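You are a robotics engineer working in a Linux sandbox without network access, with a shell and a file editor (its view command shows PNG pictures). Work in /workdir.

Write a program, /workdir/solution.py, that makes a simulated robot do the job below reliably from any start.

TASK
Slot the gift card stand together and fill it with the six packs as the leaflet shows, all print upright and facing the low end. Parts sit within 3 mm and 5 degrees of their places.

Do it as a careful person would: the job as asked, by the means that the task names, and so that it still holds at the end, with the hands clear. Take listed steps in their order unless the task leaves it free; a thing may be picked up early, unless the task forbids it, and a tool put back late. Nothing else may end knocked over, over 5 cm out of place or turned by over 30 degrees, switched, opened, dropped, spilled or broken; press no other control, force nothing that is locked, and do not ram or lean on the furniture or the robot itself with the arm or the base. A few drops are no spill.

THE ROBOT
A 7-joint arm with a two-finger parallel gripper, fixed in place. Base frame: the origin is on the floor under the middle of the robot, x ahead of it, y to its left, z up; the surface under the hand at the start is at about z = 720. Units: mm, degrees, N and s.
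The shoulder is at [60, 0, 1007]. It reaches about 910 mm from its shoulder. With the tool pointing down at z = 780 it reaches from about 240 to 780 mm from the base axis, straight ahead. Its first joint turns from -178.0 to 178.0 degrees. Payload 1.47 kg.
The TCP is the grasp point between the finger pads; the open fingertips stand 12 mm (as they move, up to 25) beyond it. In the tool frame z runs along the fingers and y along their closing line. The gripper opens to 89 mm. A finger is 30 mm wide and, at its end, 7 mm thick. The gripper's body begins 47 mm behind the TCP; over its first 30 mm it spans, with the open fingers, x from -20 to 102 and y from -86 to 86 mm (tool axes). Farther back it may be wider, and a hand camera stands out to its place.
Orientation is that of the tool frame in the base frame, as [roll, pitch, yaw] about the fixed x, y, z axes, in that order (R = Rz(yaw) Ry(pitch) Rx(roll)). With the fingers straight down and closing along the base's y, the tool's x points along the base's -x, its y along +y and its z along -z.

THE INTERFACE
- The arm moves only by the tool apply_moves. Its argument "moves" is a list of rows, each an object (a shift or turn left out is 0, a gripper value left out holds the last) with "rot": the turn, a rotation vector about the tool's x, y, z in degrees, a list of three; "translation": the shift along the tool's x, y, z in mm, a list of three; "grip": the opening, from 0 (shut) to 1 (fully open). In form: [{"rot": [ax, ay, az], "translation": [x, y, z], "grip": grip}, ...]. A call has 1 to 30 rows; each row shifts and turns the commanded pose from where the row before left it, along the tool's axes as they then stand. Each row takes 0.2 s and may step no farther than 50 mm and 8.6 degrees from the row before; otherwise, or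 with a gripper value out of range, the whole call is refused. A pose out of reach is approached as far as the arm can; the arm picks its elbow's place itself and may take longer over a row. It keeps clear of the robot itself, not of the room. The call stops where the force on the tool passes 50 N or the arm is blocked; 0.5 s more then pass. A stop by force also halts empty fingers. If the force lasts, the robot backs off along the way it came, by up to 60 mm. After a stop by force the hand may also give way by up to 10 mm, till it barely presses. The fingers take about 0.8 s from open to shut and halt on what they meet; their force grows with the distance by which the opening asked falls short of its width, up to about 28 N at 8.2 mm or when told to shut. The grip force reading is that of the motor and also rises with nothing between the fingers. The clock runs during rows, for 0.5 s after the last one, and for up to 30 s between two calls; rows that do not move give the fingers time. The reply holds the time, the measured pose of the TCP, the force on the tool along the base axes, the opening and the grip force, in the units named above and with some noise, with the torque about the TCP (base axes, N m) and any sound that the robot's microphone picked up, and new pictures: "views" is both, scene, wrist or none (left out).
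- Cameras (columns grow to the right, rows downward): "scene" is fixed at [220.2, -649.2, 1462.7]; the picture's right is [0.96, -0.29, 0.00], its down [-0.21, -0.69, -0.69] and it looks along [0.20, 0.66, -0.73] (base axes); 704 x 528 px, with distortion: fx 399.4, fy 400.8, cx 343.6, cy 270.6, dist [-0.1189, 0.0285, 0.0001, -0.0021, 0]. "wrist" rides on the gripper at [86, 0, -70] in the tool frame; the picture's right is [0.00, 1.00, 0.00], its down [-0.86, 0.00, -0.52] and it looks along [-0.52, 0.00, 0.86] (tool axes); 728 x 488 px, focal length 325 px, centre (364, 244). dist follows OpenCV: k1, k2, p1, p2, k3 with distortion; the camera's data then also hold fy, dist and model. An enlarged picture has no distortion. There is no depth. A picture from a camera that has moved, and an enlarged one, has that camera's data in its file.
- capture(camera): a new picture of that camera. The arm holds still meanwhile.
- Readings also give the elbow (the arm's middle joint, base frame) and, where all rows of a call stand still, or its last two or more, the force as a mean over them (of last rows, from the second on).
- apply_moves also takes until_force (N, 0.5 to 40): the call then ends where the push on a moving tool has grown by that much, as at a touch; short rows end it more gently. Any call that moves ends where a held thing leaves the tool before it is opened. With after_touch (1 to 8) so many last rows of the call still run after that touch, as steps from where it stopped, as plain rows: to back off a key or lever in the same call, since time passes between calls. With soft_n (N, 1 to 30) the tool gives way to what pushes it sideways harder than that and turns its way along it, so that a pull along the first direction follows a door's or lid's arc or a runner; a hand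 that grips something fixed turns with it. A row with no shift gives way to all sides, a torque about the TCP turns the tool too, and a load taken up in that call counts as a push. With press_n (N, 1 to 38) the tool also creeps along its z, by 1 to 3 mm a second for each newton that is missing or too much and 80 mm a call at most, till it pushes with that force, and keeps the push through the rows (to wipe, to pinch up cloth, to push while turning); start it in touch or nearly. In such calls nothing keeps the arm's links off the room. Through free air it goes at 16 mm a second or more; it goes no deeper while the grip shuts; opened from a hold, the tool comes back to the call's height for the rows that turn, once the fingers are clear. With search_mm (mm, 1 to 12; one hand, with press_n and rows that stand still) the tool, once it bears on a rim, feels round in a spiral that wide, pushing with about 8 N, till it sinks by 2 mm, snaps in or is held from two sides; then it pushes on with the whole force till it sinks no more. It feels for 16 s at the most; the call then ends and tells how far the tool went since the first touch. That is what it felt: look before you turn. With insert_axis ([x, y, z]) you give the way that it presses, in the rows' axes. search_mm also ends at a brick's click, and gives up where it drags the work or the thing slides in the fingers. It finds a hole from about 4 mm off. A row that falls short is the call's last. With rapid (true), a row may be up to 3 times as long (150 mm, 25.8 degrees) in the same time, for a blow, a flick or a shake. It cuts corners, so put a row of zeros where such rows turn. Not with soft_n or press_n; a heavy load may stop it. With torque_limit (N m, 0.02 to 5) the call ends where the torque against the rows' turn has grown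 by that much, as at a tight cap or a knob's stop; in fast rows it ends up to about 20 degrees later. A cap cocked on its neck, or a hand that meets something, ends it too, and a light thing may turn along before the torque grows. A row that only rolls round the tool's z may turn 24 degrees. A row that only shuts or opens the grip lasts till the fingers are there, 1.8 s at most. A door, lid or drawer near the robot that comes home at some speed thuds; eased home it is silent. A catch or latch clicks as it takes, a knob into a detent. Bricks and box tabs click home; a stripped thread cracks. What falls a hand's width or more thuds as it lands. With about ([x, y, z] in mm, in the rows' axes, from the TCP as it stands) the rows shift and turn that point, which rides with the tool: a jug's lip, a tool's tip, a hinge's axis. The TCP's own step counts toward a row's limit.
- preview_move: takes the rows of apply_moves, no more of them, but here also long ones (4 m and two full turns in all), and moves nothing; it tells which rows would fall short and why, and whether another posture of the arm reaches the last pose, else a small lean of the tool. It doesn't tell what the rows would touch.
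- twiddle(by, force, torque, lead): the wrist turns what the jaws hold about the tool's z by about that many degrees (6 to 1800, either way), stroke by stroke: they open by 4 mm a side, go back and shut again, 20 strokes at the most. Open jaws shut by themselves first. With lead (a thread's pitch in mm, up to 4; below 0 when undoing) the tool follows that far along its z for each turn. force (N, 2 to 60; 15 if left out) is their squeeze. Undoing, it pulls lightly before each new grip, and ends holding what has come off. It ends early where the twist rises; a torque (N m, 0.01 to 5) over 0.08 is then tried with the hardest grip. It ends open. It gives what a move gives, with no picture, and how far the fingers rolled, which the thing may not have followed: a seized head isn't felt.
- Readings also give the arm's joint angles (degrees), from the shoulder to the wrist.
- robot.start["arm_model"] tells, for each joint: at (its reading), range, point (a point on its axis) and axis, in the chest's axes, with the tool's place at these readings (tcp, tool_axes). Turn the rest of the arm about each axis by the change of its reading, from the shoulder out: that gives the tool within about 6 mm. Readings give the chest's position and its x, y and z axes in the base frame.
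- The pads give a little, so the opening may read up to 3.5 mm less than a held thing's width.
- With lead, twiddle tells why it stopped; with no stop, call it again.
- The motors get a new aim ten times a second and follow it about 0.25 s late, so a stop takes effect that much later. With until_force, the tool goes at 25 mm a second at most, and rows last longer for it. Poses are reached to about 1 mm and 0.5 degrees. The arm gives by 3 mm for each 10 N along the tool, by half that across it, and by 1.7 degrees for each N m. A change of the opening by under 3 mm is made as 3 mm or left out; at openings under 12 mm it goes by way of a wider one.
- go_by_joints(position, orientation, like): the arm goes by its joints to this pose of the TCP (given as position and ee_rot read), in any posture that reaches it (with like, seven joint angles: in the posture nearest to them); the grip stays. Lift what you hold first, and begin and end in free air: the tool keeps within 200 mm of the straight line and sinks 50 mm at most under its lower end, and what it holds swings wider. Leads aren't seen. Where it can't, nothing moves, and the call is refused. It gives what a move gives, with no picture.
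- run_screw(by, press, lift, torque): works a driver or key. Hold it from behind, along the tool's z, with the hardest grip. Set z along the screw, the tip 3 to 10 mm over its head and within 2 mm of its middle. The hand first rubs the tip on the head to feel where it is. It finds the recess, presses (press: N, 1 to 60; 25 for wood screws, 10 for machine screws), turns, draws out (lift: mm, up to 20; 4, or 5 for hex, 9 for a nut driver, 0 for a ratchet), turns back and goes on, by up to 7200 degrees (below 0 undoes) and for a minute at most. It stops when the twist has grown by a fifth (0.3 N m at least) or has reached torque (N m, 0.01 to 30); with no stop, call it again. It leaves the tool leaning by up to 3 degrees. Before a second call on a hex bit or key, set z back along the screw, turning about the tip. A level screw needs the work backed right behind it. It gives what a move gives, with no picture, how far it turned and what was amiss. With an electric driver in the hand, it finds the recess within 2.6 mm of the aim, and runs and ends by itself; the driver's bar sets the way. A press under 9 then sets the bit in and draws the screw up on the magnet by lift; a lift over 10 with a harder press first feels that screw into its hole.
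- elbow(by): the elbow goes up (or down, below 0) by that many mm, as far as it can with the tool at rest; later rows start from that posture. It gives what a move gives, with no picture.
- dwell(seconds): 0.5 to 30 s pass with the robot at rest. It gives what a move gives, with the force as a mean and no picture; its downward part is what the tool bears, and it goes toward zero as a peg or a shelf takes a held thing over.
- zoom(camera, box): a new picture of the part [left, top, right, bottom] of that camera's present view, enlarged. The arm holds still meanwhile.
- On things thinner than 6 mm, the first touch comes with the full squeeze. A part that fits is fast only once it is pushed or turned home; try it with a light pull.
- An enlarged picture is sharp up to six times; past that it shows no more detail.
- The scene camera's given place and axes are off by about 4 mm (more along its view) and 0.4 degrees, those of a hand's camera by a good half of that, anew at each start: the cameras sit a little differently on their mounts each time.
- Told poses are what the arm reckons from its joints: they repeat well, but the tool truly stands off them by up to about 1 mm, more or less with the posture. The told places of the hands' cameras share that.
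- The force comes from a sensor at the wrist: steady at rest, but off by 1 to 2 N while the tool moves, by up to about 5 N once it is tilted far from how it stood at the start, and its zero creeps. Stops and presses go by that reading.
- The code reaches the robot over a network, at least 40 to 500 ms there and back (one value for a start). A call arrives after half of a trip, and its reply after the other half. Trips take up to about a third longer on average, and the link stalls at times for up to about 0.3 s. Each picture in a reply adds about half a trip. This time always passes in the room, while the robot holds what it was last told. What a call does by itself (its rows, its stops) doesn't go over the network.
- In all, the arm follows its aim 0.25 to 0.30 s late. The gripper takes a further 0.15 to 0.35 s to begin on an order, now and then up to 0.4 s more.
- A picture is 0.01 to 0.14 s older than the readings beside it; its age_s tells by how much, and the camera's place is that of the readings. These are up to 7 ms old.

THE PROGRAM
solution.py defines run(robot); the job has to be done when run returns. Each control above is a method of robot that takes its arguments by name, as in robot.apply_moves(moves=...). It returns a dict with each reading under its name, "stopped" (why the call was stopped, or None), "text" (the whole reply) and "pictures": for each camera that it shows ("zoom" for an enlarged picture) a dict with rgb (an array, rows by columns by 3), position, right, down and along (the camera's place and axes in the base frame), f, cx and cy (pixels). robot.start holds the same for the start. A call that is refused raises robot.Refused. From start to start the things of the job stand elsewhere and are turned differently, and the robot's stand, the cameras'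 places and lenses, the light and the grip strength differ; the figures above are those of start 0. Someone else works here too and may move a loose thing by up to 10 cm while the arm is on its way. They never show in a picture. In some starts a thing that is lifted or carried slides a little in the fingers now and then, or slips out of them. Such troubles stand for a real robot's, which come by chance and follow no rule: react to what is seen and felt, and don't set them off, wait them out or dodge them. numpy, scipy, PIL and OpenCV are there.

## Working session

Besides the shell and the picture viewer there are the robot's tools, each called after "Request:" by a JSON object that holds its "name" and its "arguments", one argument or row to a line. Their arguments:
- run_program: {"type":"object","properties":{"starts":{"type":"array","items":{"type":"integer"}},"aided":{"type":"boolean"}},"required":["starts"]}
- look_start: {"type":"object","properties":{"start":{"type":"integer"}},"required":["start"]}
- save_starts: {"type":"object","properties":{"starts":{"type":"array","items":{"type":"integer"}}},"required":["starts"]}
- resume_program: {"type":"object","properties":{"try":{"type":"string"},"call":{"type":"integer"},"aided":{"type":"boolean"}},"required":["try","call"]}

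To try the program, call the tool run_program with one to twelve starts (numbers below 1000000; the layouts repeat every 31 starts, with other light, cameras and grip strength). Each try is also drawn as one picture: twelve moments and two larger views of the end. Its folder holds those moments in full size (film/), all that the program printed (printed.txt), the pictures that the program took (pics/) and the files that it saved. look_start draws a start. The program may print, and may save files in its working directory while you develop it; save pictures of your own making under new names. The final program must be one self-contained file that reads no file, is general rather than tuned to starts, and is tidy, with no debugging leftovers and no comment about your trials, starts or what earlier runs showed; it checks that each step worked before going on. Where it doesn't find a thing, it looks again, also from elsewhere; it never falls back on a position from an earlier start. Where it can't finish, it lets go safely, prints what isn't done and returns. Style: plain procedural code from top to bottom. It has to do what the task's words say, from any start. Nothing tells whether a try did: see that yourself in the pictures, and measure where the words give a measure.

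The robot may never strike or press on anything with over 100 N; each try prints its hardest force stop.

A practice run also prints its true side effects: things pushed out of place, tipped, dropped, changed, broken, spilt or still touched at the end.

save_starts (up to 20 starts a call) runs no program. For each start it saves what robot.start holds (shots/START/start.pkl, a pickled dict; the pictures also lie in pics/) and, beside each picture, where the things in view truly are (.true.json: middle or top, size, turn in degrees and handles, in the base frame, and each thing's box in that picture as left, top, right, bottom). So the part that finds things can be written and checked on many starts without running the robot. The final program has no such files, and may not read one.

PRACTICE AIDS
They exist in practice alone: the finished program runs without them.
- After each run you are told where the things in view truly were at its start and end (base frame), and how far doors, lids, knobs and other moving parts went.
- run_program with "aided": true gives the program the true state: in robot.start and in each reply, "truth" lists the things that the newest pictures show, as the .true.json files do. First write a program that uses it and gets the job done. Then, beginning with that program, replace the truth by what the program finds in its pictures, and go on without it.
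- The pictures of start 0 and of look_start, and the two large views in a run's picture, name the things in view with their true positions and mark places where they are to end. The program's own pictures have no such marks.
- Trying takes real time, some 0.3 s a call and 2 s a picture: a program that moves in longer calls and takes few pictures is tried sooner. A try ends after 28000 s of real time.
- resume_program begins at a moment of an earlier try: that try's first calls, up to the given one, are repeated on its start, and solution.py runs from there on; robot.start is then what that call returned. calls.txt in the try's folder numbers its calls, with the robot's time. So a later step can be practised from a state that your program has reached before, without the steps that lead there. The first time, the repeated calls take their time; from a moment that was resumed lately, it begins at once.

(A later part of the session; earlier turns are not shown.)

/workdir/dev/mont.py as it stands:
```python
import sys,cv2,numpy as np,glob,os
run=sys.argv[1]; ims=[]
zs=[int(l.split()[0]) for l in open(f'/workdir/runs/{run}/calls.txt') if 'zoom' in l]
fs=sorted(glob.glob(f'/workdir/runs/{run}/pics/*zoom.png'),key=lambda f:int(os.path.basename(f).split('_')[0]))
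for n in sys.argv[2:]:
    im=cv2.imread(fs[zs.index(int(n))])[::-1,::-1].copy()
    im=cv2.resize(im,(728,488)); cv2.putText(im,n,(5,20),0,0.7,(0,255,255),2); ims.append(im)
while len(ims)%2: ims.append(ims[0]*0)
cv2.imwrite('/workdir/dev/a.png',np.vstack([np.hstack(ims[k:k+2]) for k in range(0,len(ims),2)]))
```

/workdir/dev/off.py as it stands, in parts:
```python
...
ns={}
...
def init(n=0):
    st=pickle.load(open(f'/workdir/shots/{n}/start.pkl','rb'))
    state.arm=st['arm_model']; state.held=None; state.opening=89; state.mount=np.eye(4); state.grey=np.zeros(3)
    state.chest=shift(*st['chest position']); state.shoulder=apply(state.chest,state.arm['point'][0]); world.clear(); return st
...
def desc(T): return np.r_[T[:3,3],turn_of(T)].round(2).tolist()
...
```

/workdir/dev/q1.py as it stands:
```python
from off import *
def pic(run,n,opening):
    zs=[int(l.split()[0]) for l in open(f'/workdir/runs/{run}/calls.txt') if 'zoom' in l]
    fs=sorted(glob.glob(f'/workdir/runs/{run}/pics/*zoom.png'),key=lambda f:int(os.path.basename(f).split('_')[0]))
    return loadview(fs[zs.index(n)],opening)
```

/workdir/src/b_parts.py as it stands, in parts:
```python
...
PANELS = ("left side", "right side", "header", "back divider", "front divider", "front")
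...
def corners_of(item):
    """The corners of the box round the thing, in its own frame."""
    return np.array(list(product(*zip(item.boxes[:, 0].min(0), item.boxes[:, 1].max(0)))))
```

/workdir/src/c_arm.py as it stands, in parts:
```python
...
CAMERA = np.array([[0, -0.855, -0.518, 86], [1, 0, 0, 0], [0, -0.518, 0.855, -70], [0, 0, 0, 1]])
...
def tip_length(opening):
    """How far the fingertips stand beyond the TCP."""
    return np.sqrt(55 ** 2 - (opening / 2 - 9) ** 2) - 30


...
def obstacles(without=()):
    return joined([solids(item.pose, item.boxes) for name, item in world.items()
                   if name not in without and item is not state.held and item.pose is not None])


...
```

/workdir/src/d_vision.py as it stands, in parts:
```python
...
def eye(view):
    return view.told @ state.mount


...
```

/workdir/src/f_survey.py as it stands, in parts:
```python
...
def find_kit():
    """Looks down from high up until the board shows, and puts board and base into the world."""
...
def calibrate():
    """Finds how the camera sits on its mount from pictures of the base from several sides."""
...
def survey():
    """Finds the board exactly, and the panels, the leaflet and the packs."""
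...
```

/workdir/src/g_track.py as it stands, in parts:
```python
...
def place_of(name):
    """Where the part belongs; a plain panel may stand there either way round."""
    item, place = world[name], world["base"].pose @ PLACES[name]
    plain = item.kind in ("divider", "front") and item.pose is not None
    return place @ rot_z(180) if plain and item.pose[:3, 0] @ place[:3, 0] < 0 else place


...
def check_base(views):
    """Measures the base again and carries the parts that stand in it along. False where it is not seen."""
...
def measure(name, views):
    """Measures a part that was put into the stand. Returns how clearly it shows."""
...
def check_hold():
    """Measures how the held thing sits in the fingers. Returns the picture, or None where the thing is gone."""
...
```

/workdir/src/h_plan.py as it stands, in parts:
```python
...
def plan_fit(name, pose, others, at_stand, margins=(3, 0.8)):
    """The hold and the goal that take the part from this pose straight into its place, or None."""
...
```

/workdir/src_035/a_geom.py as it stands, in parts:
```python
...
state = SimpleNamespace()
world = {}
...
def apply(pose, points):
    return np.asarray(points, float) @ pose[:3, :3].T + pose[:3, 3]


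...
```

Request:
{"name": "run_program", "arguments": {
  "starts": [124,125,126,127,128,129,130,131,132,133,134,135],
  "aided": false
}}

```text
start 124: the program ran to its end; ended at 929 s after 520 calls; force stops 0; side effects: none; picture: runs/039_start124/film.png
truly, at the start (base frame, mm): stepped side panel middle [470.0, -305.0, 789.0], turned -90.0 degrees; stepped side panel middle [470.0, -351.0, 789.0], turned -90.0 degrees; low front panel middle [470.0, -397.0, 747.0], turned 180.0 degrees; divider panel middle [470.0, -443.0, 761.0], turned 180.0 degrees; divider panel middle [470.0, -489.0, 761.0], turned 180.0 degrees; tall header panel middle [470.0, -535.0, 805.0], turned 180.0 degrees; gift card pack middle [659.0, -30.0, 771.0], turned 141.0 degrees; gift card pack middle [624.0, 38.0, 771.0], turned -131.0 degrees; gift card pack middle [410.0, 159.0, 771.0], turned -117.0 degrees; gift card pack middle [703.0, -162.0, 734.0], turned -134.0 degrees; gift card pack middle [390.0, 17.0, 771.0], turned 81.0 degrees; gift card pack middle [545.0, -1.0, 771.0], turned 82.0 degrees
truly, at the end (base frame, mm): stepped side panel middle [510.0, -102.0, 797.0], turned -90.0 degrees; stepped side panel middle [510.0, -250.0, 797.0], turned -90.0 degrees; low front panel middle [471.0, -176.0, 763.0], turned -90.0 degrees; divider panel middle [497.0, -176.0, 777.0], turned -90.0 degrees; divider panel middle [522.0, -176.0, 805.0], turned 90.0 degrees; tall header panel middle [549.0, -176.0, 877.0], turned -90.0 degrees; gift card pack middle [484.0, -135.0, 787.0], turned -90.0 degrees; gift card pack middle [484.0, -215.0, 787.0], turned -90.0 degrees; gift card pack middle [509.0, -135.0, 815.0], turned -90.0 degrees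; gift card pack middle [509.0, -216.0, 815.0], turned -90.0 degrees; gift card pack middle [536.0, -136.0, 843.0], turned -90.0 degrees; gift card pack middle [536.0, -216.0, 843.0], turned -90.0 degrees; stepped stand base middle [510.0, -175.0, 771.0], turned -90.0 degrees; card stand kit board middle [510.0, -175.0, 732.0], turned -90.0 degrees
The stand is built and filled.

start 125: the program ran to its end; ended at 1065 s after 616 calls; force stops 0; side effects: none; picture: runs/039_start125/film.png
truly, at the start (base frame, mm): stepped side panel middle [513.0, 293.0, 789.0], turned -45.0 degrees; stepped side panel middle [545.0, 261.0, 789.0], turned -45.0 degrees; low front panel middle [578.0, 228.0, 747.0], turned -135.0 degrees; divider panel middle [610.0, 196.0, 761.0], turned -135.0 degrees; divider panel middle [643.0, 163.0, 761.0], turned -135.0 degrees; tall header panel middle [675.0, 131.0, 805.0], turned -135.0 degrees; gift card pack middle [440.0, 554.0, 771.0], turned -33.0 degrees; gift card pack middle [144.0, 715.0, 729.0], turned -92.0 degrees; gift card pack middle [262.0, 492.0, 771.0], turned 110.0 degrees; gift card pack middle [365.0, 522.0, 771.0], turned 38.0 degrees; gift card pack middle [149.0, 541.0, 771.0], turned 122.0 degrees; gift card pack middle [291.0, 660.0, 771.0], turned -106.0 degrees; stepped stand base middle [449.0, 414.0, 771.0], turned -45.0 degrees; card stand kit board middle [449.0, 414.0, 732.0], turned -45.0 degrees
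truly, at the end (base frame, mm): stepped side panel middle [397.0, 465.0, 797.0], turned -45.0 degrees; stepped side panel middle [502.0, 361.0, 797.0], turned -45.0 degrees; low front panel middle [422.0, 385.0, 763.0], turned -45.0 degrees; divider panel middle [440.0, 404.0, 777.0], turned -45.0 degrees; divider panel middle [458.0, 422.0, 805.0], turned -45.0 degrees; tall header panel middle [477.0, 441.0, 877.0], turned -45.0 degrees; gift card pack middle [402.0, 423.0, 787.0], turned -45.0 degrees; gift card pack middle [459.0, 368.0, 787.0], turned -45.0 degrees; gift card pack middle [421.0, 441.0, 815.0], turned -44.0 degrees; gift card pack middle [477.0, 384.0, 815.0], turned -45.0 degrees; gift card pack middle [439.0, 460.0, 843.0], turned -45.0 degrees; gift card pack middle [496.0, 403.0, 843.0], turned -45.0 degrees; stepped stand base middle [449.0, 414.0, 771.0], turned -45.0 degrees; card stand kit board middle [449.0, 414.0, 732.0], turned -45.0 degrees
truly, parts that move: embossing roller carrier plate slides from 0 (shut) to 250 (open) mm: 0 at the start, 0 to 0 on the way, 0 at the end
The stand is built and filled.

start 126: the program ran to its end; ended at 1005 s after 506 calls; force stops 0; side effects: none; picture: runs/039_start126/film.png
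truly, at the start (base frame, mm): stepped side panel middle [513.0, 223.0, 789.0], turned -45.0 degrees; stepped side panel middle [545.0, 190.0, 789.0], turned -45.0 degrees; low front panel middle [578.0, 158.0, 747.0], turned -135.0 degrees; divider panel middle [610.0, 125.0, 761.0], turned -135.0 degrees; divider panel middle [643.0, 93.0, 761.0], turned -135.0 degrees; tall header panel middle [675.0, 60.0, 805.0], turned -135.0 degrees; gift card pack middle [387.0, 540.0, 771.0], turned 47.0 degrees; gift card pack middle [327.0, 672.0, 771.0], turned 147.0 degrees; gift card pack middle [110.0, 488.0, 771.0], turned 0.0 degrees; gift card pack middle [402.0, 661.0, 762.0], turned -41.0 degrees; gift card pack middle [264.0, 371.0, 771.0], turned 60.0 degrees; gift card pack middle [269.0, 573.0, 771.0], turned -21.0 degrees; stepped stand base middle [449.0, 343.0, 771.0], turned -45.0 degrees; card stand kit board middle [449.0, 343.0, 732.0], turned -45.0 degrees
truly, at the end (base frame, mm): stepped side panel middle [395.0, 396.0, 797.0], turned -45.0 degrees; stepped side panel middle [499.0, 292.0, 797.0], turned -45.0 degrees; low front panel middle [418.0, 316.0, 763.0], turned -45.0 degrees; divider panel middle [437.0, 335.0, 777.0], turned -45.0 degrees; divider panel middle [456.0, 353.0, 805.0], turned -46.0 degrees; tall header panel middle [474.0, 371.0, 877.0], turned -45.0 degrees; gift card pack middle [401.0, 352.0, 787.0], turned -45.0 degrees; gift card pack middle [456.0, 298.0, 787.0], turned -45.0 degrees; gift card pack middle [418.0, 372.0, 815.0], turned -45.0 degrees; gift card pack middle [476.0, 314.0, 815.0], turned -46.0 degrees; gift card pack middle [438.0, 391.0, 843.0], turned -46.0 degrees; gift card pack middle [493.0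, 333.0, 843.0], turned -45.0 degrees; stepped stand base middle [448.0, 344.0, 771.0], turned -45.0 degrees; card stand kit board middle [449.0, 343.0, 732.0], turned -45.0 degrees
The stand is built and filled.

start 127: the program ran to its end; ended at 712 s after 407 calls; force stops 0; side effects: none; picture: runs/039_start127/film.png
truly, at the start (base frame, mm): stepped side panel middle [470.0, -205.0, 789.0], turned -90.0 degrees; stepped side panel middle [470.0, -251.0, 789.0], turned -90.0 degrees; low front panel middle [470.0, -297.0, 747.0], turned -180.0 degrees; divider panel middle [470.0, -343.0, 761.0], turned -180.0 degrees; divider panel middle [470.0, -389.0, 761.0], turned 180.0 degrees; tall header panel middle [470.0, -435.0, 805.0], turned -180.0 degrees; gift card pack middle [657.0, 156.0, 771.0], turned -28.0 degrees; gift card pack middle [659.0, 18.0, 771.0], turned -109.0 degrees; gift card pack middle [392.0, 59.0, 771.0], turned 41.0 degrees; gift card pack middle [571.0, 320.0, 762.0], turned 168.0 degrees; gift card pack middle [447.0, 215.0, 771.0], turned -99.0 degrees; gift card pack middle [552.0, 82.0, 771.0], turned 104.0 degrees; stepped stand base middle [510.0, -75.0, 771.0], turned -90.0 degrees; card stand kit board middle [510.0, -75.0, 732.0], turned -90.0 degrees
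truly, at the end (base frame, mm): stepped side panel middle [509.0, -1.0, 797.0], turned -90.0 degrees; stepped side panel middle [509.0, -149.0, 797.0], turned -90.0 degrees; low front panel middle [470.0, -75.0, 763.0], turned -90.0 degrees; divider panel middle [496.0, -76.0, 777.0], turned -90.0 degrees; divider panel middle [522.0, -75.0, 805.0], turned -90.0 degrees; tall header panel middle [548.0, -75.0, 877.0], turned -90.0 degrees; gift card pack middle [484.0, -35.0, 787.0], turned -90.0 degrees; gift card pack middle [484.0, -115.0, 787.0], turned -90.0 degrees; gift card pack middle [509.0, -35.0, 815.0], turned -90.0 degrees; gift card pack middle [509.0, -116.0, 815.0], turned -90.0 degrees; gift card pack middle [536.0, -35.0, 843.0], turned -90.0 degrees; gift card pack middle [535.0, -115.0, 843.0], turned -90.0 degrees; stepped stand base middle [510.0, -75.0, 771.0], turned -90.0 degrees; card stand kit board middle [510.0, -75.0, 732.0], turned -90.0 degrees
truly, parts that move: embossing roller carrier plate slides from 0 (shut) to 250 (open) mm: 0 at the start, 0 to 0 on the way, 0 at the end
The stand is built and filled.

start 128: the program ran to its end; ended at 918 s after 425 calls; force stops 0; side effects: none; picture: runs/039_start128/film.png
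truly, at the start (base frame, mm): stepped side panel middle [477.0, 258.0, 789.0], turned -45.0 degrees; stepped side panel middle [510.0, 225.0, 789.0], turned -45.0 degrees; low front panel middle [542.0, 193.0, 747.0], turned -135.0 degrees; divider panel middle [575.0, 160.0, 761.0], turned -135.0 degrees; divider panel middle [607.0, 128.0, 761.0], turned -135.0 degrees; tall header panel middle [640.0, 95.0, 805.0], turned -135.0 degrees; gift card pack middle [279.0, 485.0, 771.0], turned 13.0 degrees; gift card pack middle [361.0, 519.0, 771.0], turned -123.0 degrees; gift card pack middle [243.0, 411.0, 771.0], turned 41.0 degrees; gift card pack middle [468.0, 521.0, 771.0], turned 75.0 degrees; gift card pack middle [166.0, 467.0, 771.0], turned 105.0 degrees; gift card pack middle [377.0, 624.0, 771.0], turned 168.0 degrees; stepped stand base middle [414.0, 378.0, 771.0], turned -45.0 degrees; card stand kit board middle [414.0, 378.0, 732.0], turned -45.0 degrees
truly, at the end (base frame, mm): stepped side panel middle [361.0, 431.0, 797.0], turned -45.0 degrees; stepped side panel middle [465.0, 326.0, 797.0], turned -45.0 degrees; low front panel middle [385.0, 351.0, 763.0], turned -45.0 degrees; divider panel middle [403.0, 369.0, 777.0], turned -45.0 degrees; divider panel middle [422.0, 387.0, 805.0], turned -45.0 degrees; tall header panel middle [441.0, 406.0, 877.0], turned -45.0 degrees; gift card pack middle [366.0, 388.0, 787.0], turned -44.0 degrees; gift card pack middle [423.0, 332.0, 787.0], turned -45.0 degrees; gift card pack middle [385.0, 406.0, 815.0], turned -45.0 degrees; gift card pack middle [442.0, 350.0, 815.0], turned -45.0 degrees; gift card pack middle [404.0, 424.0, 843.0], turned -45.0 degrees; gift card pack middle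 [460.0, 369.0, 843.0], turned -45.0 degrees; stepped stand base middle [414.0, 378.0, 771.0], turned -45.0 degrees; card stand kit board middle [414.0, 378.0, 732.0], turned -45.0 degrees
The stand is built and filled.

start 129: the program ran to its end; ended at 879 s after 471 calls; force stops 0; side effects: none; picture: runs/039_start129/film.png
truly, at the start (base frame, mm): stepped side panel middle [470.0, -155.0, 789.0], turned -90.0 degrees; stepped side panel middle [470.0, -201.0, 789.0], turned -90.0 degrees; low front panel middle [470.0, -247.0, 747.0], turned 180.0 degrees; divider panel middle [470.0, -293.0, 761.0], turned 180.0 degrees; divider panel middle [470.0, -339.0, 761.0], turned 180.0 degrees; tall header panel middle [470.0, -385.0, 805.0], turned 180.0 degrees; gift card pack middle [616.0, 47.0, 771.0], turned -27.0 degrees; gift card pack middle [598.0, 266.0, 771.0], turned -174.0 degrees; gift card pack middle [398.0, 187.0, 771.0], turned -146.0 degrees; gift card pack middle [678.0, 171.0, 762.0], turned 79.0 degrees; gift card pack middle [405.0, 298.0, 771.0], turned -148.0 degrees; gift card pack middle [576.0, 153.0, 771.0], turned -40.0 degrees; stepped stand base middle [510.0, -25.0, 771.0], turned -90.0 degrees; card stand kit board middle [510.0, -25.0, 732.0], turned -90.0 degrees
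truly, at the end (base frame, mm): stepped side panel middle [509.0, 49.0, 797.0], turned -90.0 degrees; stepped side panel middle [509.0, -98.0, 797.0], turned -90.0 degrees; low front panel middle [470.0, -25.0, 763.0], turned -90.0 degrees; divider panel middle [496.0, -24.0, 777.0], turned -90.0 degrees; divider panel middle [522.0, -25.0, 805.0], turned -90.0 degrees; tall header panel middle [548.0, -25.0, 877.0], turned -90.0 degrees; gift card pack middle [483.0, 16.0, 787.0], turned -90.0 degrees; gift card pack middle [484.0, -65.0, 787.0], turned -91.0 degrees; gift card pack middle [510.0, 16.0, 815.0], turned -90.0 degrees; gift card pack middle [509.0, -65.0, 815.0], turned -91.0 degrees; gift card pack middle [536.0, 15.0, 843.0], turned -91.0 degrees; gift card pack middle [536.0, -64.0, 843.0], turned -90.0 degrees; stepped stand base middle [510.0, -25.0, 771.0], turned -90.0 degrees; card stand kit board middle [510.0, -25.0, 732.0], turned -90.0 degrees
The stand is built and filled.

start 130: the program ran to its end; ended at 1158 s after 528 calls; force stops 0; side effects: none; picture: runs/039_start130/film.png
truly, at the start (base frame, mm): stepped side panel middle [619.0, 187.0, 789.0], turned -45.0 degrees; stepped side panel middle [651.0, 155.0, 789.0], turned -45.0 degrees; low front panel middle [684.0, 122.0, 747.0], turned -135.0 degrees; divider panel middle [716.0, 90.0, 761.0], turned -135.0 degrees; divider panel middle [749.0, 57.0, 761.0], turned -135.0 degrees; tall header panel middle [781.0, 25.0, 805.0], turned -135.0 degrees; gift card pack middle [516.0, 622.0, 734.0], turned -172.0 degrees; gift card pack middle [448.0, 434.0, 771.0], turned 165.0 degrees; gift card pack middle [223.0, 446.0, 771.0], turned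 -69.0 degrees; gift card pack middle [552.0, 469.0, 771.0], turned 52.0 degrees; gift card pack middle [409.0, 375.0, 771.0], turned -65.0 degrees; gift card pack middle [241.0, 596.0, 729.0], turned 58.0 degrees
truly, at the end (base frame, mm): stepped side panel middle [502.0, 359.0, 797.0], turned -45.0 degrees; stepped side panel middle [607.0, 255.0, 797.0], turned -45.0 degrees; low front panel middle [528.0, 279.0, 763.0], turned -45.0 degrees; divider panel middle [546.0, 297.0, 777.0], turned 135.0 degrees; divider panel middle [565.0, 316.0, 805.0], turned 135.0 degrees; tall header panel middle [583.0, 336.0, 877.0], turned -45.0 degrees; gift card pack middle [508.0, 316.0, 787.0], turned -45.0 degrees; gift card pack middle [565.0, 261.0, 787.0], turned -45.0 degrees; gift card pack middle [527.0, 335.0, 815.0], turned -45.0 degrees; gift card pack middle [583.0, 278.0, 815.0], turned -45.0 degrees; gift card pack middle [546.0, 354.0, 843.0], turned -44.0 degrees; gift card pack middle [601.0, 297.0, 843.0], turned -45.0 degrees; stepped stand base middle [555.0, 307.0, 771.0], turned -45.0 degrees; card stand kit board middle [555.0, 307.0, 732.0], turned -45.0 degrees
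truly, parts that move: embossing roller carrier plate slides from 0 (shut) to 250 (open) mm: 0 at the start, 0 to 0 on the way, 0 at the end
The stand is built and filled.

start 131: the program ran to its end; ended at 1305 s after 700 calls; force stops 0; side effects: none; picture: runs/039_start131/film.png
truly, at the start (base frame, mm): stepped side panel middle [470.0, -205.0, 789.0], turned -90.0 degrees; stepped side panel middle [470.0, -251.0, 789.0], turned -90.0 degrees; low front panel middle [470.0, -297.0, 747.0], turned -180.0 degrees; divider panel middle [470.0, -343.0, 761.0], turned -180.0 degrees; divider panel middle [470.0, -389.0, 761.0], turned -180.0 degrees; tall header panel middle [470.0, -435.0, 805.0], turned -180.0 degrees; gift card pack middle [530.0, 212.0, 771.0], turned 116.0 degrees; gift card pack middle [622.0, 83.0, 771.0], turned 98.0 degrees; gift card pack middle [418.0, 250.0, 771.0], turned -177.0 degrees; gift card pack middle [639.0, -15.0, 771.0], turned 11.0 degrees; gift card pack middle [456.0, 71.0, 771.0], turned 41.0 degrees; gift card pack middle [720.0, 211.0, 729.0], turned 59.0 degrees
truly, at the end (base frame, mm): stepped side panel middle [510.0, -2.0, 797.0], turned -90.0 degrees; stepped side panel middle [510.0, -150.0, 797.0], turned -90.0 degrees; low front panel middle [471.0, -76.0, 763.0], turned -90.0 degrees; divider panel middle [497.0, -76.0, 777.0], turned -90.0 degrees; divider panel middle [523.0, -77.0, 805.0], turned -90.0 degrees; tall header panel middle [549.0, -76.0, 877.0], turned -90.0 degrees; gift card pack middle [483.0, -34.0, 787.0], turned -90.0 degrees; gift card pack middle [484.0, -114.0, 787.0], turned -90.0 degrees; gift card pack middle [509.0, -34.0, 815.0],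 turned -90.0 degrees; gift card pack middle [509.0, -115.0, 815.0], turned -90.0 degrees; gift card pack middle [536.0, -37.0, 843.0], turned -90.0 degrees; gift card pack middle [536.0, -115.0, 843.0], turned -90.0 degrees; stepped stand base middle [510.0, -75.0, 771.0], turned -90.0 degrees; card stand kit board middle [510.0, -75.0, 732.0], turned -90.0 degrees
The stand is built and filled.

start 132: the program ran to its end; ended at 1006 s after 511 calls; force stops 0; side effects: none; picture: runs/039_start132/film.png
truly, at the start (base frame, mm): stepped side panel middle [470.0, -305.0, 789.0], turned -90.0 degrees; stepped side panel middle [470.0, -351.0, 789.0], turned -90.0 degrees; low front panel middle [470.0, -397.0, 747.0], turned 180.0 degrees; divider panel middle [470.0, -443.0, 761.0], turned 180.0 degrees; divider panel middle [470.0, -489.0, 761.0], turned 180.0 degrees; tall header panel middle [470.0, -535.0, 805.0], turned 180.0 degrees; gift card pack middle [658.0, 155.0, 771.0], turned 71.0 degrees; gift card pack middle [634.0, -195.0, 771.0], turned -128.0 degrees; gift card pack middle [406.0, 111.0, 771.0], turned -47.0 degrees; gift card pack middle [574.0, 116.0, 771.0], turned 100.0 degrees; gift card pack middle [467.0, 27.0, 771.0], turned -111.0 degrees; gift card pack middle [649.0, -6.0, 771.0], turned -101.0 degrees; stepped stand base middle [510.0, -175.0, 771.0], turned -90.0 degrees; card stand kit board middle [510.0, -175.0, 732.0], turned -90.0 degrees; card stand leaflet middle [798.0, -36.0, 853.0], turned -88.0 degrees
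truly, at the end (base frame, mm): stepped side panel middle [510.0, -101.0, 797.0], turned -90.0 degrees; stepped side panel middle [510.0, -249.0, 797.0], turned -90.0 degrees; low front panel middle [471.0, -176.0, 763.0], turned -90.0 degrees; divider panel middle [497.0, -176.0, 777.0], turned -90.0 degrees; divider panel middle [523.0, -176.0, 805.0], turned 90.0 degrees; tall header panel middle [549.0, -176.0, 877.0], turned -90.0 degrees; gift card pack middle [483.0, -134.0, 787.0], turned -90.0 degrees; gift card pack middle [484.0, -215.0, 787.0], turned -90.0 degrees; gift card pack middle [510.0, -136.0, 815.0], turned -90.0 degrees; gift card pack middle [510.0, -215.0, 815.0], turned -90.0 degrees; gift card pack middle [535.0, -135.0, 843.0], turned -90.0 degrees; gift card pack middle [535.0, -215.0, 843.0], turned -90.0 degrees; stepped stand base middle [510.0, -175.0, 771.0], turned -90.0 degrees; card stand kit board middle [510.0, -175.0, 732.0], turned -90.0 degrees
The stand is built and filled.

start 133: the program ran to its end; ended at 1235 s after 692 calls; force stops 0; side effects: none; picture: runs/039_start133/film.png
truly, at the start (base frame, mm): stepped side panel middle [619.0, 187.0, 789.0], turned -45.0 degrees; stepped side panel middle [651.0, 155.0, 789.0], turned -45.0 degrees; low front panel middle [684.0, 122.0, 747.0], turned -135.0 degrees; divider panel middle [716.0, 90.0, 761.0], turned -135.0 degrees; divider panel middle [749.0, 57.0, 761.0], turned -135.0 degrees; tall header panel middle [781.0, 25.0, 805.0], turned -135.0 degrees; gift card pack middle [641.0, 513.0, 729.0], turned 137.0 degrees; gift card pack middle [466.0, 415.0, 771.0], turned 29.0 degrees; gift card pack middle [416.0, 267.0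, 771.0], turned 163.0 degrees; gift card pack middle [530.0, 510.0, 771.0], turned 84.0 degrees; gift card pack middle [284.0, 386.0, 771.0], turned 172.0 degrees; gift card pack middle [353.0, 653.0, 762.0], turned 61.0 degrees; stepped stand base middle [555.0, 307.0, 771.0], turned -45.0 degrees; card stand kit board middle [555.0, 307.0, 732.0], turned -45.0 degrees
truly, at the end (base frame, mm): stepped side panel middle [502.0, 360.0, 797.0], turned -45.0 degrees; stepped side panel middle [606.0, 255.0, 797.0], turned -45.0 degrees; low front panel middle [526.0, 281.0, 763.0], turned -46.0 degrees; divider panel middle [544.0, 299.0, 777.0], turned -45.0 degrees; divider panel middle [563.0, 318.0, 805.0], turned 135.0 degrees; tall header panel middle [582.0, 335.0, 877.0], turned -45.0 degrees; gift card pack middle [507.0, 317.0, 787.0], turned -46.0 degrees; gift card pack middle [566.0, 260.0, 787.0], turned -45.0 degrees; gift card pack middle [527.0, 335.0, 815.0], turned -46.0 degrees; gift card pack middle [584.0, 279.0, 815.0], turned -45.0 degrees; gift card pack middle [544.0, 353.0, 843.0], turned -45.0 degrees; gift card pack middle [602.0, 298.0, 843.0], turned -45.0 degrees; stepped stand base middle [555.0, 308.0, 771.0], turned -45.0 degrees; card stand kit board middle [555.0, 308.0, 732.0], turned -45.0 degrees
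truly, parts that move: embossing roller carrier plate slides from 0 (shut) to 250 (open) mm: 0 at the start, 0 to 0 on the way, 0 at the end
The stand is built and filled.

start 134: the program ran to its end; ended at 1930 s after 900 calls; force stops 0; side effects: none; picture: runs/039_start134/film.png
truly, at the start (base frame, mm): stepped side panel middle [654.0, 152.0, 789.0], turned -45.0 degrees; stepped side panel middle [687.0, 120.0, 789.0], turned -45.0 degrees; low front panel middle [719.0, 87.0, 747.0], turned -135.0 degrees; divider panel middle [752.0, 54.0, 761.0], turned -135.0 degrees; divider panel middle [784.0, 22.0, 761.0], turned -135.0 degrees; tall header panel middle [817.0, -11.0, 805.0], turned -135.0 degrees; gift card pack middle [491.0, 391.0, 771.0], turned -128.0 degrees; gift card pack middle [614.0, 414.0, 771.0], turned -47.0 degrees; gift card pack middle [337.0, 349.0, 771.0], turned -122.0 degrees; gift card pack middle [420.0, 612.0, 771.0], turned -134.0 degrees; gift card pack middle [399.0, 337.0, 771.0], turned -143.0 degrees; gift card pack middle [542.0, 532.0, 771.0], turned 91.0 degrees; stepped stand base middle [590.0, 272.0, 771.0], turned -45.0 degrees; card stand kit board middle [590.0, 272.0, 732.0], turned -45.0 degrees
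truly, at the end (base frame, mm): stepped side panel middle [538.0, 323.0, 801.0], turned -44.0 degrees; stepped side panel middle [643.0, 220.0, 797.0], turned -45.0 degrees; low front panel middle [563.0, 242.0, 767.0], turned -43.0 degrees; divider panel middle [581.0, 262.0, 779.0], turned 136.0 degrees; divider panel middle [600.0, 281.0, 806.0], turned 135.0 degrees; tall header panel middle [620.0, 302.0, 877.0], turned -46.0 degrees; gift card pack middle [544.0, 281.0, 787.0], turned -45.0 degrees; gift card pack middle [601.0, 224.0, 787.0], turned -45.0 degrees; gift card pack middle [562.0, 299.0, 815.0], turned -44.0 degrees; gift card pack middle [619.0, 243.0, 815.0], turned -45.0 degrees; gift card pack middle [580.0, 318.0, 843.0], turned -45.0 degrees; gift card pack middle [637.0, 261.0, 843.0], turned -44.0 degrees; stepped stand base middle [590.0, 271.0, 771.0], turned -45.0 degrees; card stand kit board middle [590.0, 272.0, 732.0], turned -45.0 degrees
truly, parts that move: embossing roller carrier plate slides from 0 (shut) to 250 (open) mm: 0 at the start, 0 to 0 on the way, 0 at the end
Not in place: front divider

start 135: the program ran to its end; ended at 1045 s after 495 calls; force stops 0; side effects: none; picture: runs/039_start135/film.png
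truly, at the start (base frame, mm): stepped side panel middle [470.0, -205.0, 789.0], turned -90.0 degrees; stepped side panel middle [470.0, -251.0, 789.0], turned -90.0 degrees; low front panel middle [470.0, -297.0, 747.0], turned -180.0 degrees; divider panel middle [470.0, -343.0, 761.0], turned -180.0 degrees; divider panel middle [470.0, -389.0, 761.0], turned -180.0 degrees; tall header panel middle [470.0, -435.0, 805.0], turned -180.0 degrees; gift card pack middle [718.0, 114.0, 762.0], turned -129.0 degrees; gift card pack middle [698.0, -23.0, 734.0], turned -37.0 degrees; gift card pack middle [413.0, 70.0, 771.0], turned 125.0 degrees; gift card pack middle [717.0, 310.0, 762.0], turned -118.0 degrees; gift card pack middle [437.0, 349.0, 729.0], turned -138.0 degrees; gift card pack middle [540.0, 88.0, 771.0], turned -70.0 degrees; stepped stand base middle [510.0, -75.0, 771.0], turned -90.0 degrees; card stand kit board middle [510.0, -75.0, 732.0], turned -90.0 degrees
truly, at the end (base frame, mm): stepped side panel middle [509.0, 0.0, 797.0], turned -90.0 degrees; stepped side panel middle [509.0, -148.0, 797.0], turned -90.0 degrees; low front panel middle [470.0, -74.0, 763.0], turned -90.0 degrees; divider panel middle [496.0, -74.0, 777.0], turned -90.0 degrees; divider panel middle [522.0, -74.0, 805.0], turned -90.0 degrees; tall header panel middle [549.0, -75.0, 877.0], turned -90.0 degrees; gift card pack middle [483.0, -35.0, 787.0], turned -90.0 degrees; gift card pack middle [483.0, -114.0, 787.0], turned -90.0 degrees; gift card pack middle [509.0, -35.0, 815.0], turned -90.0 degrees; gift card pack middle [510.0, -116.0, 815.0], turned -91.0 degrees; gift card pack middle [536.0, -35.0, 843.0], turned -90.0 degrees; gift card pack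 middle [535.0, -115.0, 843.0], turned -90.0 degrees; stepped stand base middle [510.0, -75.0, 771.0], turned -90.0 degrees; card stand kit board middle [510.0, -75.0, 732.0], turned -90.0 degrees
truly, parts that move: embossing roller carrier plate slides from 0 (shut) to 250 (open) mm: 0 at the start, 0 to 0 on the way, 0 at the end
The stand is built and filled.
```

View /workdir/runs/039_start134/film.png

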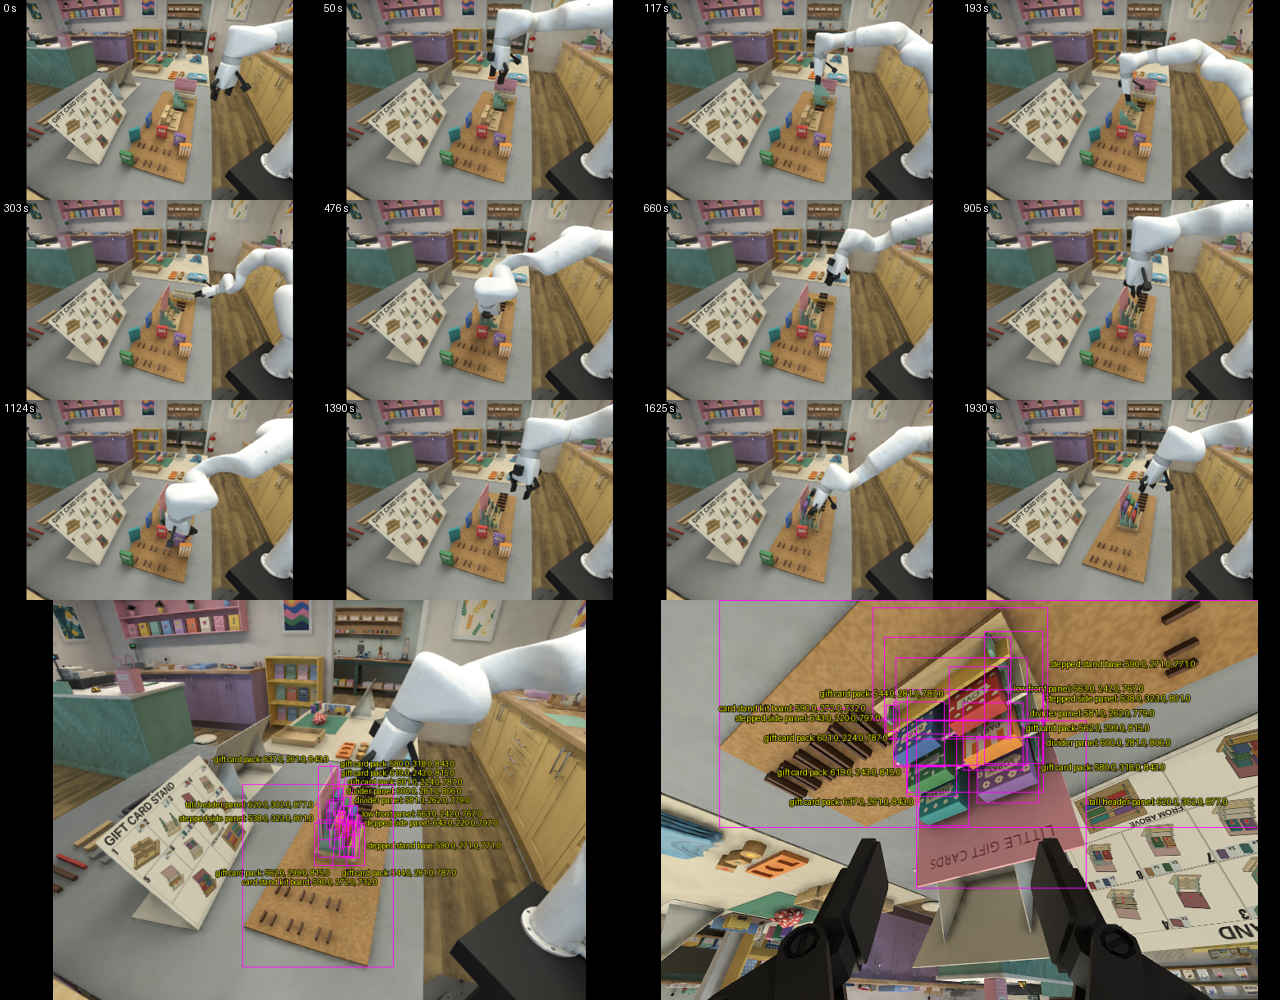

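```bash
cd /workdir; awk '$2>60 && $2<1150' runs/039_start134/calls.txt | awk '{printf "%s%s ", $1,($4=="zoom"?"Z("int($2)")":($4=="go_by_joints"?"J":""))}'; echo
```

```text
33J 34 35Z(62) 36J 37 38Z(67) 39J 40 41Z(71) 42 43J 44 45Z(104) 46 47 48 49 50 51J 52 53Z(122) 54Z(122) 55Z(123) 56 57Z(128) 58Z(128) 59Z(129) 60 61 62 63 64Z(143) 65Z(144) 66Z(145) 67 68 69 70J 71 72Z(158) 73 74J 75 76Z(164) 77 78 79 80 81 82J 83 84Z(180) 85Z(180) 86Z(181) 87 88Z(186) 89Z(187) 90Z(187) 91 92 93 94 95Z(202) 96Z(202) 97Z(203) 98 99 100 101J 102 103Z(216) 104 105J 106J 107 108Z(224) 109 110 111 112 113 114J 115 116Z(241) 117Z(242) 118Z(243) 119 120Z(246) 121Z(247) 122Z(247) 123 124 125 126 127 128 129 130 131 132 133 134 135Z(271) 136Z(271) 137Z(272) 138 139 140 141J 142J 143 144Z(285) 145 146J 147J 148 149Z(297) 150 151 152 153 154 155J 156J 157J 158 159Z(327) 160Z(327) 161Z(328) 162 163Z(331) 164Z(332) 165Z(332) 166 167 168 169 170 171 172 173Z(351) 174Z(352) 175Z(352) 176 177 178 179J 180J 181 182Z(366) 183 184J 185 186Z(377) 187 188 189 190 191 192J 193J 194 195Z(401) 196Z(402) 197Z(402) 198 199Z(406) 200Z(407) 201Z(407) 202 203 204 205 206Z(420) 207Z(421) 208Z(422) 209 210Z(428) 211Z(429) 212Z(429) 213 214 215 216 217Z(442) 218Z(443) 219Z(443) 220 221Z(449) 222Z(450) 223Z(451) 224 225 226 227 228Z(463) 229Z(464) 230Z(464) 231 232Z(470) 233Z(471) 234Z(472) 235 236 237 238 239 240 241 242Z(490) 243Z(491) 244Z(491) 245 246 247 248J 249J 250 251Z(504) 252J 253 254Z(513) 255 256J 257 258Z(520) 259J 260 261Z(524) 262J 263 264Z(533) 265J 266 267Z(538) 268J 269 270Z(543) 271J 272 273Z(547) 274J 275 276Z(555) 277J 278 279Z(561) 280J 281 282Z(566) 283 284J 285 286Z(587) 287 288 289J 290 291Z(594) 292J 293 294Z(598) 295J 296 297Z(607) 298J 299 300Z(610) 301J 302 303Z(614) 304J 305 306Z(619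) 307J 308 309Z(628) 310J 311 312Z(631) 313J 314 315Z(635) 316J 317 318Z(650) 319J 320 321Z(659) 322 323 324J 325 326Z(670) 327 328 329J 330 331Z(678) 332J 333 334Z(682) 335J 336 337Z(690) 338J 339 340Z(694) 341J 342 343Z(698) 344J 345 346Z(701) 347J 348 349Z(710) 350J 351 352Z(713) 353J 354 355Z(719) 356J 357 358Z(733) 359J 360 361Z(742) 362 363 364J 365 366Z(753) 367 368 369J 370 371Z(761) 372J 373 374Z(765) 375J 376 377Z(773) 378J 379 380Z(777) 381J 382 383Z(781) 384J 385 386Z(784) 387J 388 389Z(793) 390J 391 392Z(796) 393J 394 395Z(802) 396J 397 398Z(817) 399J 400 401Z(825) 402 403J 404 405Z(836) 406 407 408 409 410 411J 412J 413 414Z(855) 415Z(856) 416Z(856) 417 418Z(860) 419Z(860) 420Z(861) 421 422 423 424Z(870) 425Z(871) 426Z(871) 427 428 429 430J 431J 432J 433 434Z(886) 435J 436 437Z(895) 438 439J 440 441Z(905) 442J 443 444Z(909) 445J 446 447Z(918) 448J 449 450Z(922) 451J 452 453Z(925) 454J 455 456Z(929) 457J 458 459Z(937) 460J 461 462Z(941) 463J 464 465Z(946) 466 467J 468 469Z(967) 470 471 472 473 474 475J 476 477Z(990) 478 479Z(993) 480 481 482 483Z(1000) 484 485Z(1004) 486 487 488 489Z(1010) 490 491Z(1014) 492 493 494 495Z(1020) 496 497Z(1024) 498 499 500 501Z(1030) 502 503 504J 505 506Z(1046) 507 508 509 510 511 512 513J 514 515Z(1067) 516J 517 518Z(1071) 519J 520 521Z(1080) 522J 523 524Z(1086) 525J 526 527Z(1089) 528J 529 530Z(1093) 531J 532 533Z(1101) 534J 535 536Z(1107) 537J 538 539Z(1111) 540 541J 542 543Z(1123) 544 545 546 547 548 549J 550 551Z(1146) 552 553Z(1149) 
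```

```bash
cd /workdir; python3 dev/mont.py 039_start134 144 182 206 228 242 251
```

```text
(no output)
```

View /workdir/dev/a.png

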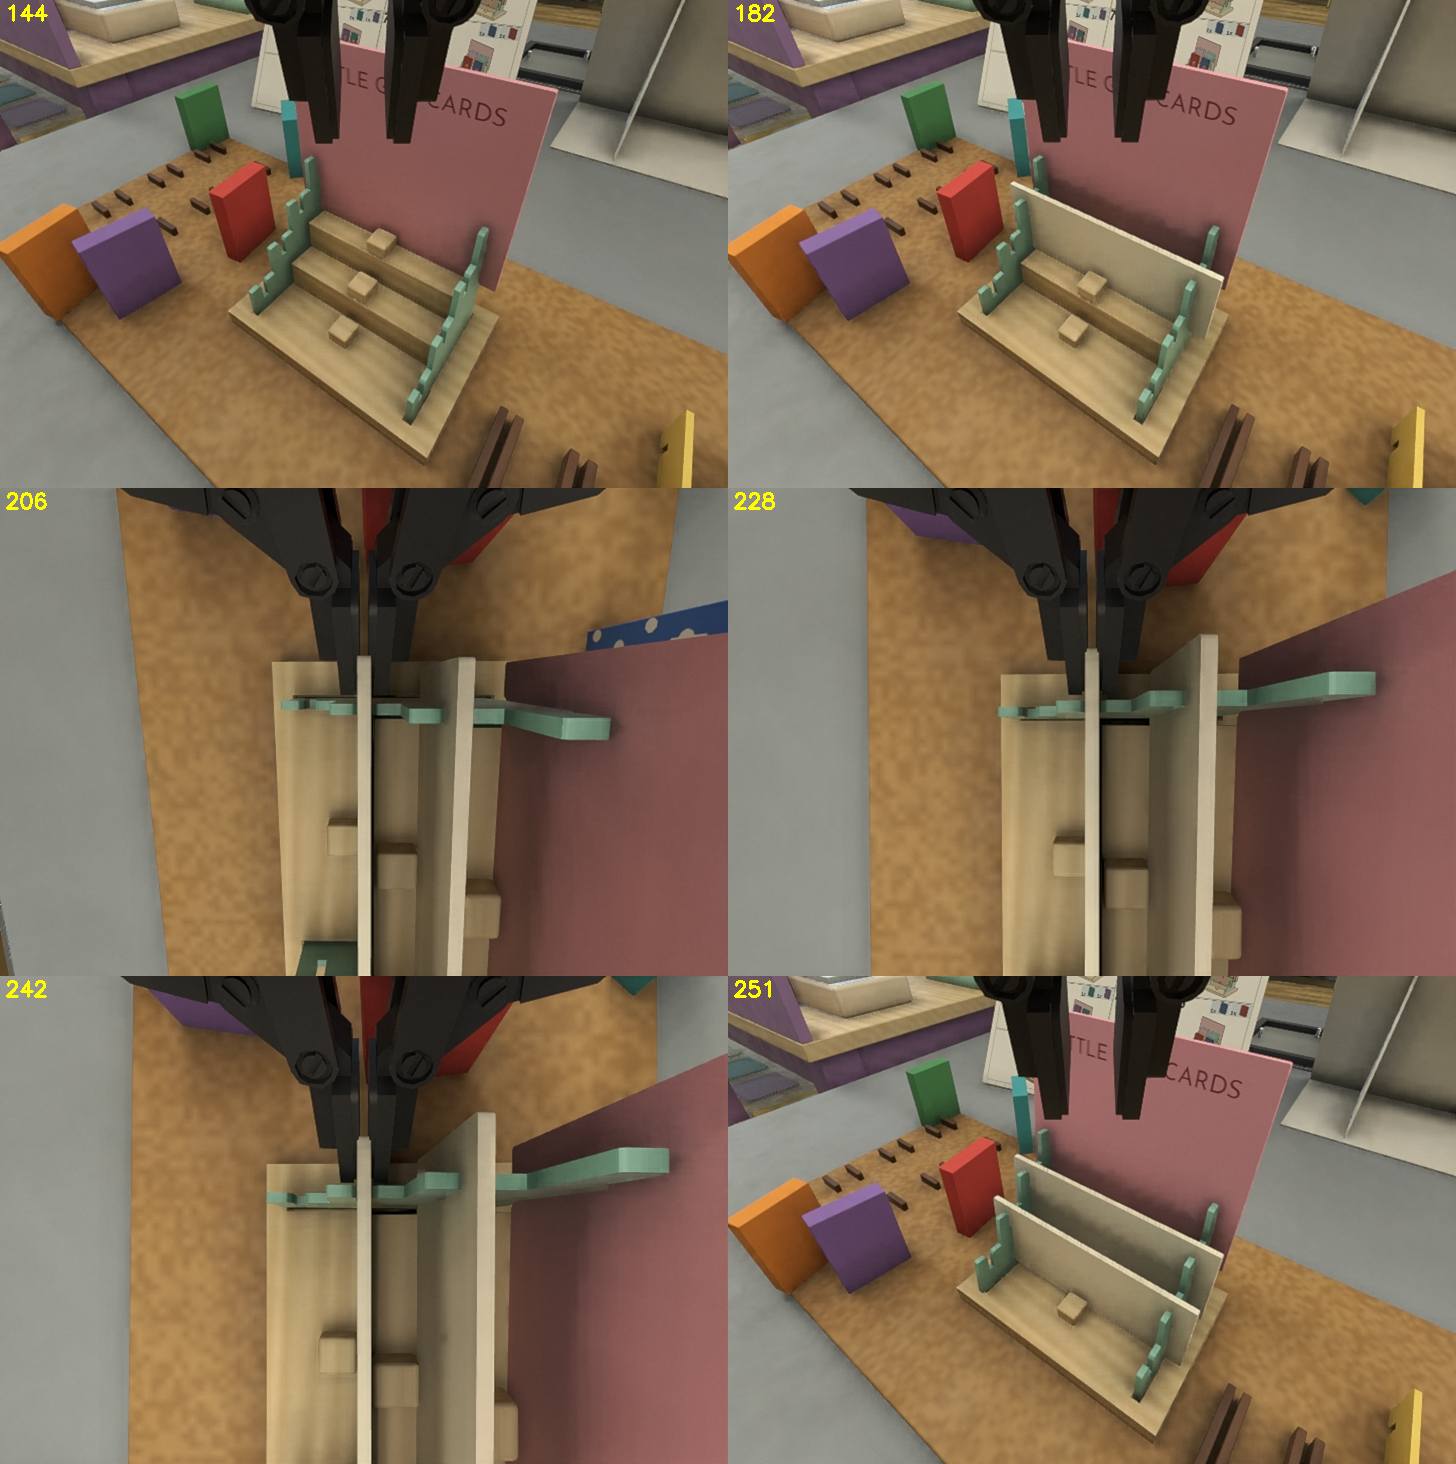

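```bash
cd /workdir/dev; cat > q5.py <<'EOF'
from q1 import *
run='039_start134'
zs=[int(l.split()[0]) for l in open(f'/workdir/runs/{run}/calls.txt') if 'zoom' in l]
init(103%31); state.reading={'grip_width':89,'t':0,'joint angles':[0]*7,'stopped':None}
queue=[]
def nxt(*a):
    n,op=queue.pop(0); v=pic(run,n,op); state.tool=v.told@inv(CAMERA); return v
state.whole_view=pic(run,zs[0],89); state.tool=np.eye(4)
ns.update(picture=nxt,enlarged=nxt,look_at=lambda *a:True,slide=lambda *a,**k:True,swing=lambda *a:True)
queue+= [(n,89) for n in zs if n<=41]; print(queue)
find_kit(); print(len(queue)); calibrate(); print(len(queue)); survey(); print(len(queue))
for name in PANELS[:4]: world[name].pose=place_of(name); world[name].placed=True
v=pic(run,182,14); check_base([v]); [measure(n,[v]) for n in PANELS[:4]]
pickle.dump((dict(world),state.mount,state.grey),open('q5.pkl','wb'))
it=world['front divider']; others=obstacles(['front divider']); hold,goal=plan_fit('front divider',it.pose,others,others); print(ns['held_as'](it.pose,hold))
state.held=it; it.in_hand=inv(hold.pose); it.pivot=apply(hold.pose,(0,0,tip_length(4)-12)); state.opening=4; state.reading['grip_width']=4
for n in (195,199,206,210,217,221,228,232,242):
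    v=pic(run,n,4); state.tool=v.told@inv(CAMERA); it.pose=state.tool@it.in_hand
    queue[:]=[(n,4),(n+1,4),(n+2,4)]
    B=world['base'].pose
    print(n,'tool off',ns['err'](goal@hold.pose)); check_hold(); print('    panel',desc(inv(goal)@it.pose),'above',(apply(it.pose,corners_of(it))-apply(goal,corners_of(it)))[:,2].max().round(1))
EOF
python3 q5.py
```

```text
[(3, 89), (5, 89), (8, 89), (12, 89), (17, 89), (20, 89), (23, 89), (26, 89), (29, 89), (32, 89), (35, 89), (38, 89), (41, 89)]
board 0.6592858
base [np.float64(0.42), np.float64(0.68)]
11
mount [-0.3 -0.1 -1.5] [ 0.2  0.1 -0.1] 5 0.7984742256730207
6
kit [0.59, 0.63]
leaflet 0.6592964486138347 [-209.  285.   -4.] [ 0.7  0.1 10.2]
  found purple 0.7777976578394266 [-180.5, -89.4, 42.5] [-0.3, -0.1, -98.7]
  found teal 0.7964195664181152 [-217.5, 149.4, 42.4] [0.4, -0.4, 135.6]
  found orange 0.7816564983433951 [-233.2, -124.1, 42.5] [-0.0, -0.2, 102.6]
  found green 0.7376241501400664 [-361.0, 121.3, 41.5] [-0.0, 0.4, -88.9]
  found red 0.7068153216552157 [-153.3, 14.8, 42.3] [0.2, -0.0, -83.9]
  found blue 0.7389603535524075 [-82.8, 117.1, 43.0] [-0.1, -0.4, 178.2]
print purple [1.   0.48 0.   0.  ] 0 True
print teal [nan nan  0.  0.] 0 False
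print orange [0.    nan 1.   0.62] 2 True
print green [nan nan  0.  0.] 0 False
print red [1.   0.32 0.   0.  ] 0 True
print blue [ nan  nan 1.   0.47] 2 True
0
  base 0.80863692288327 [0.3, -0.1, -0.1] [0.0, 0.0, 0.1]
  placed left side 0.5844200405242285 [-0.2, -0.0, -0.0] [0.2, -0.1, -0.0]
  placed right side 0.6309848709510195 [-0.2, 0.1, -0.0] [-0.0, -0.1, -0.1]
  placed header 0.8285023337083095 [-0.5, -0.3, 0.3] [0.1, 0.0, 0.3]
  placed back divider 0.8328495123463325 [-0.2, -0.0, -0.2] [-0.1, -0.1, 0.2]
w4 z[-0.64, 0.0, -0.77] cam[-0.8, 0.0, 0.6] plumb40
195 tool off e[0.4, -16.2, 221.2] r[-0.3, -0.1, 0.0]
  droop [60, 60] [ 0.         -0.59630482 -0.35378423] [-0.87437104  0.22503083] 0.0
  drooped [-0.87437104  0.22503083]
    panel [-0.62, 16.12, 221.39, 0.28, 0.14, 0.09] above 221.6
199 tool off e[0.6, -17.3, 78.8] r[-1.2, -0.2, -0.3]
  droop [60, 60] [ 0.         -0.83039933 -0.54506901] [-1.05686993  0.19298895] 0.0
  drooped [-1.05686813  0.19298771]
    panel [-0.8, 18.77, 79.38, 1.15, 0.24, -0.29] above 79.8
206 tool off e[-0.6, -1.0, 8.4] r[-1.1, -0.1, -0.2]
  droop [60, 60] [0.         3.61287906 5.4344861 ] [-0.34019595  3.17570466] 0.0
  drooped [-0.3401958   3.17570455]
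    panel [-1.85, 2.02, 13.85, 1.09, 3.3, -0.11] above 19.1
210 tool off e[1.5, -2.4, 72.2] r[-1.4, -0.1, -0.2]
  droop [60, 60] [ 0.         -1.313045   -1.61463968] [-0.62427839 -0.57017264] 0.0
  drooped [-0.62428    -0.57017148]
    panel [-3.88, 3.62, 77.42, 1.42, 3.32, -0.05] above 82.7
217 tool off e[-0.7, -0.8, 7.5] r[-1.1, 2.9, 0.1]
  droop [60, 60] [0.         3.57961405 5.88662062] [-1.03153672  3.83016566] 0.0
  drooped [-1.03153764  3.83016632]
    panel [-1.73, 1.29, 12.85, 1.05, 4.15, 0.2] above 19.4
221 tool off e[1.0, -2.8, 73.3] r[-1.2, 3.3, -0.0]
  droop [60, 60] [ 0.         -1.51359198 -0.69777607] [-2.44560097  0.81766736] 0.0
  drooped [-2.44560103  0.8176674 ]
    panel [-3.57, 3.4, 76.8, 1.17, 4.51, 0.18] above 83.9
228 tool off e[2.1, -2.1, 11.1] r[-1.3, 7.5, 0.1]
  droop [60, 60] [0.         5.50053894 5.74238715] [3.04102188 1.86746446] 0.0
  drooped [3.04101883 1.86746671]
    panel [-2.11, 2.53, 13.01, 1.27, 2.24, 0.36] above 16.6
232 tool off e[3.5, -3.5, 75.9] r[-1.4, 7.7, 0.1]
  droop [60, 60] [ 0.         -0.68148164 -0.38729784] [-0.83761613  0.16118842] 0.0
  drooped [-0.83761277  0.161186  ]
    panel [-3.23, 4.1, 77.45, 1.29, 2.02, 0.3] above 80.7
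242 tool off e[2.8, -0.3, 7.4] r[-1.1, 9.3, -0.0]
  droop [60, 60] [ 0.         -0.04356858 -0.49375737] [ 0.78497883 -0.71419478] 0.0
  drooped [ 0.78497883 -0.71419478]
    panel [-0.87, 0.82, 6.11, 1.08, 0.4, 0.22] above 6.8
```

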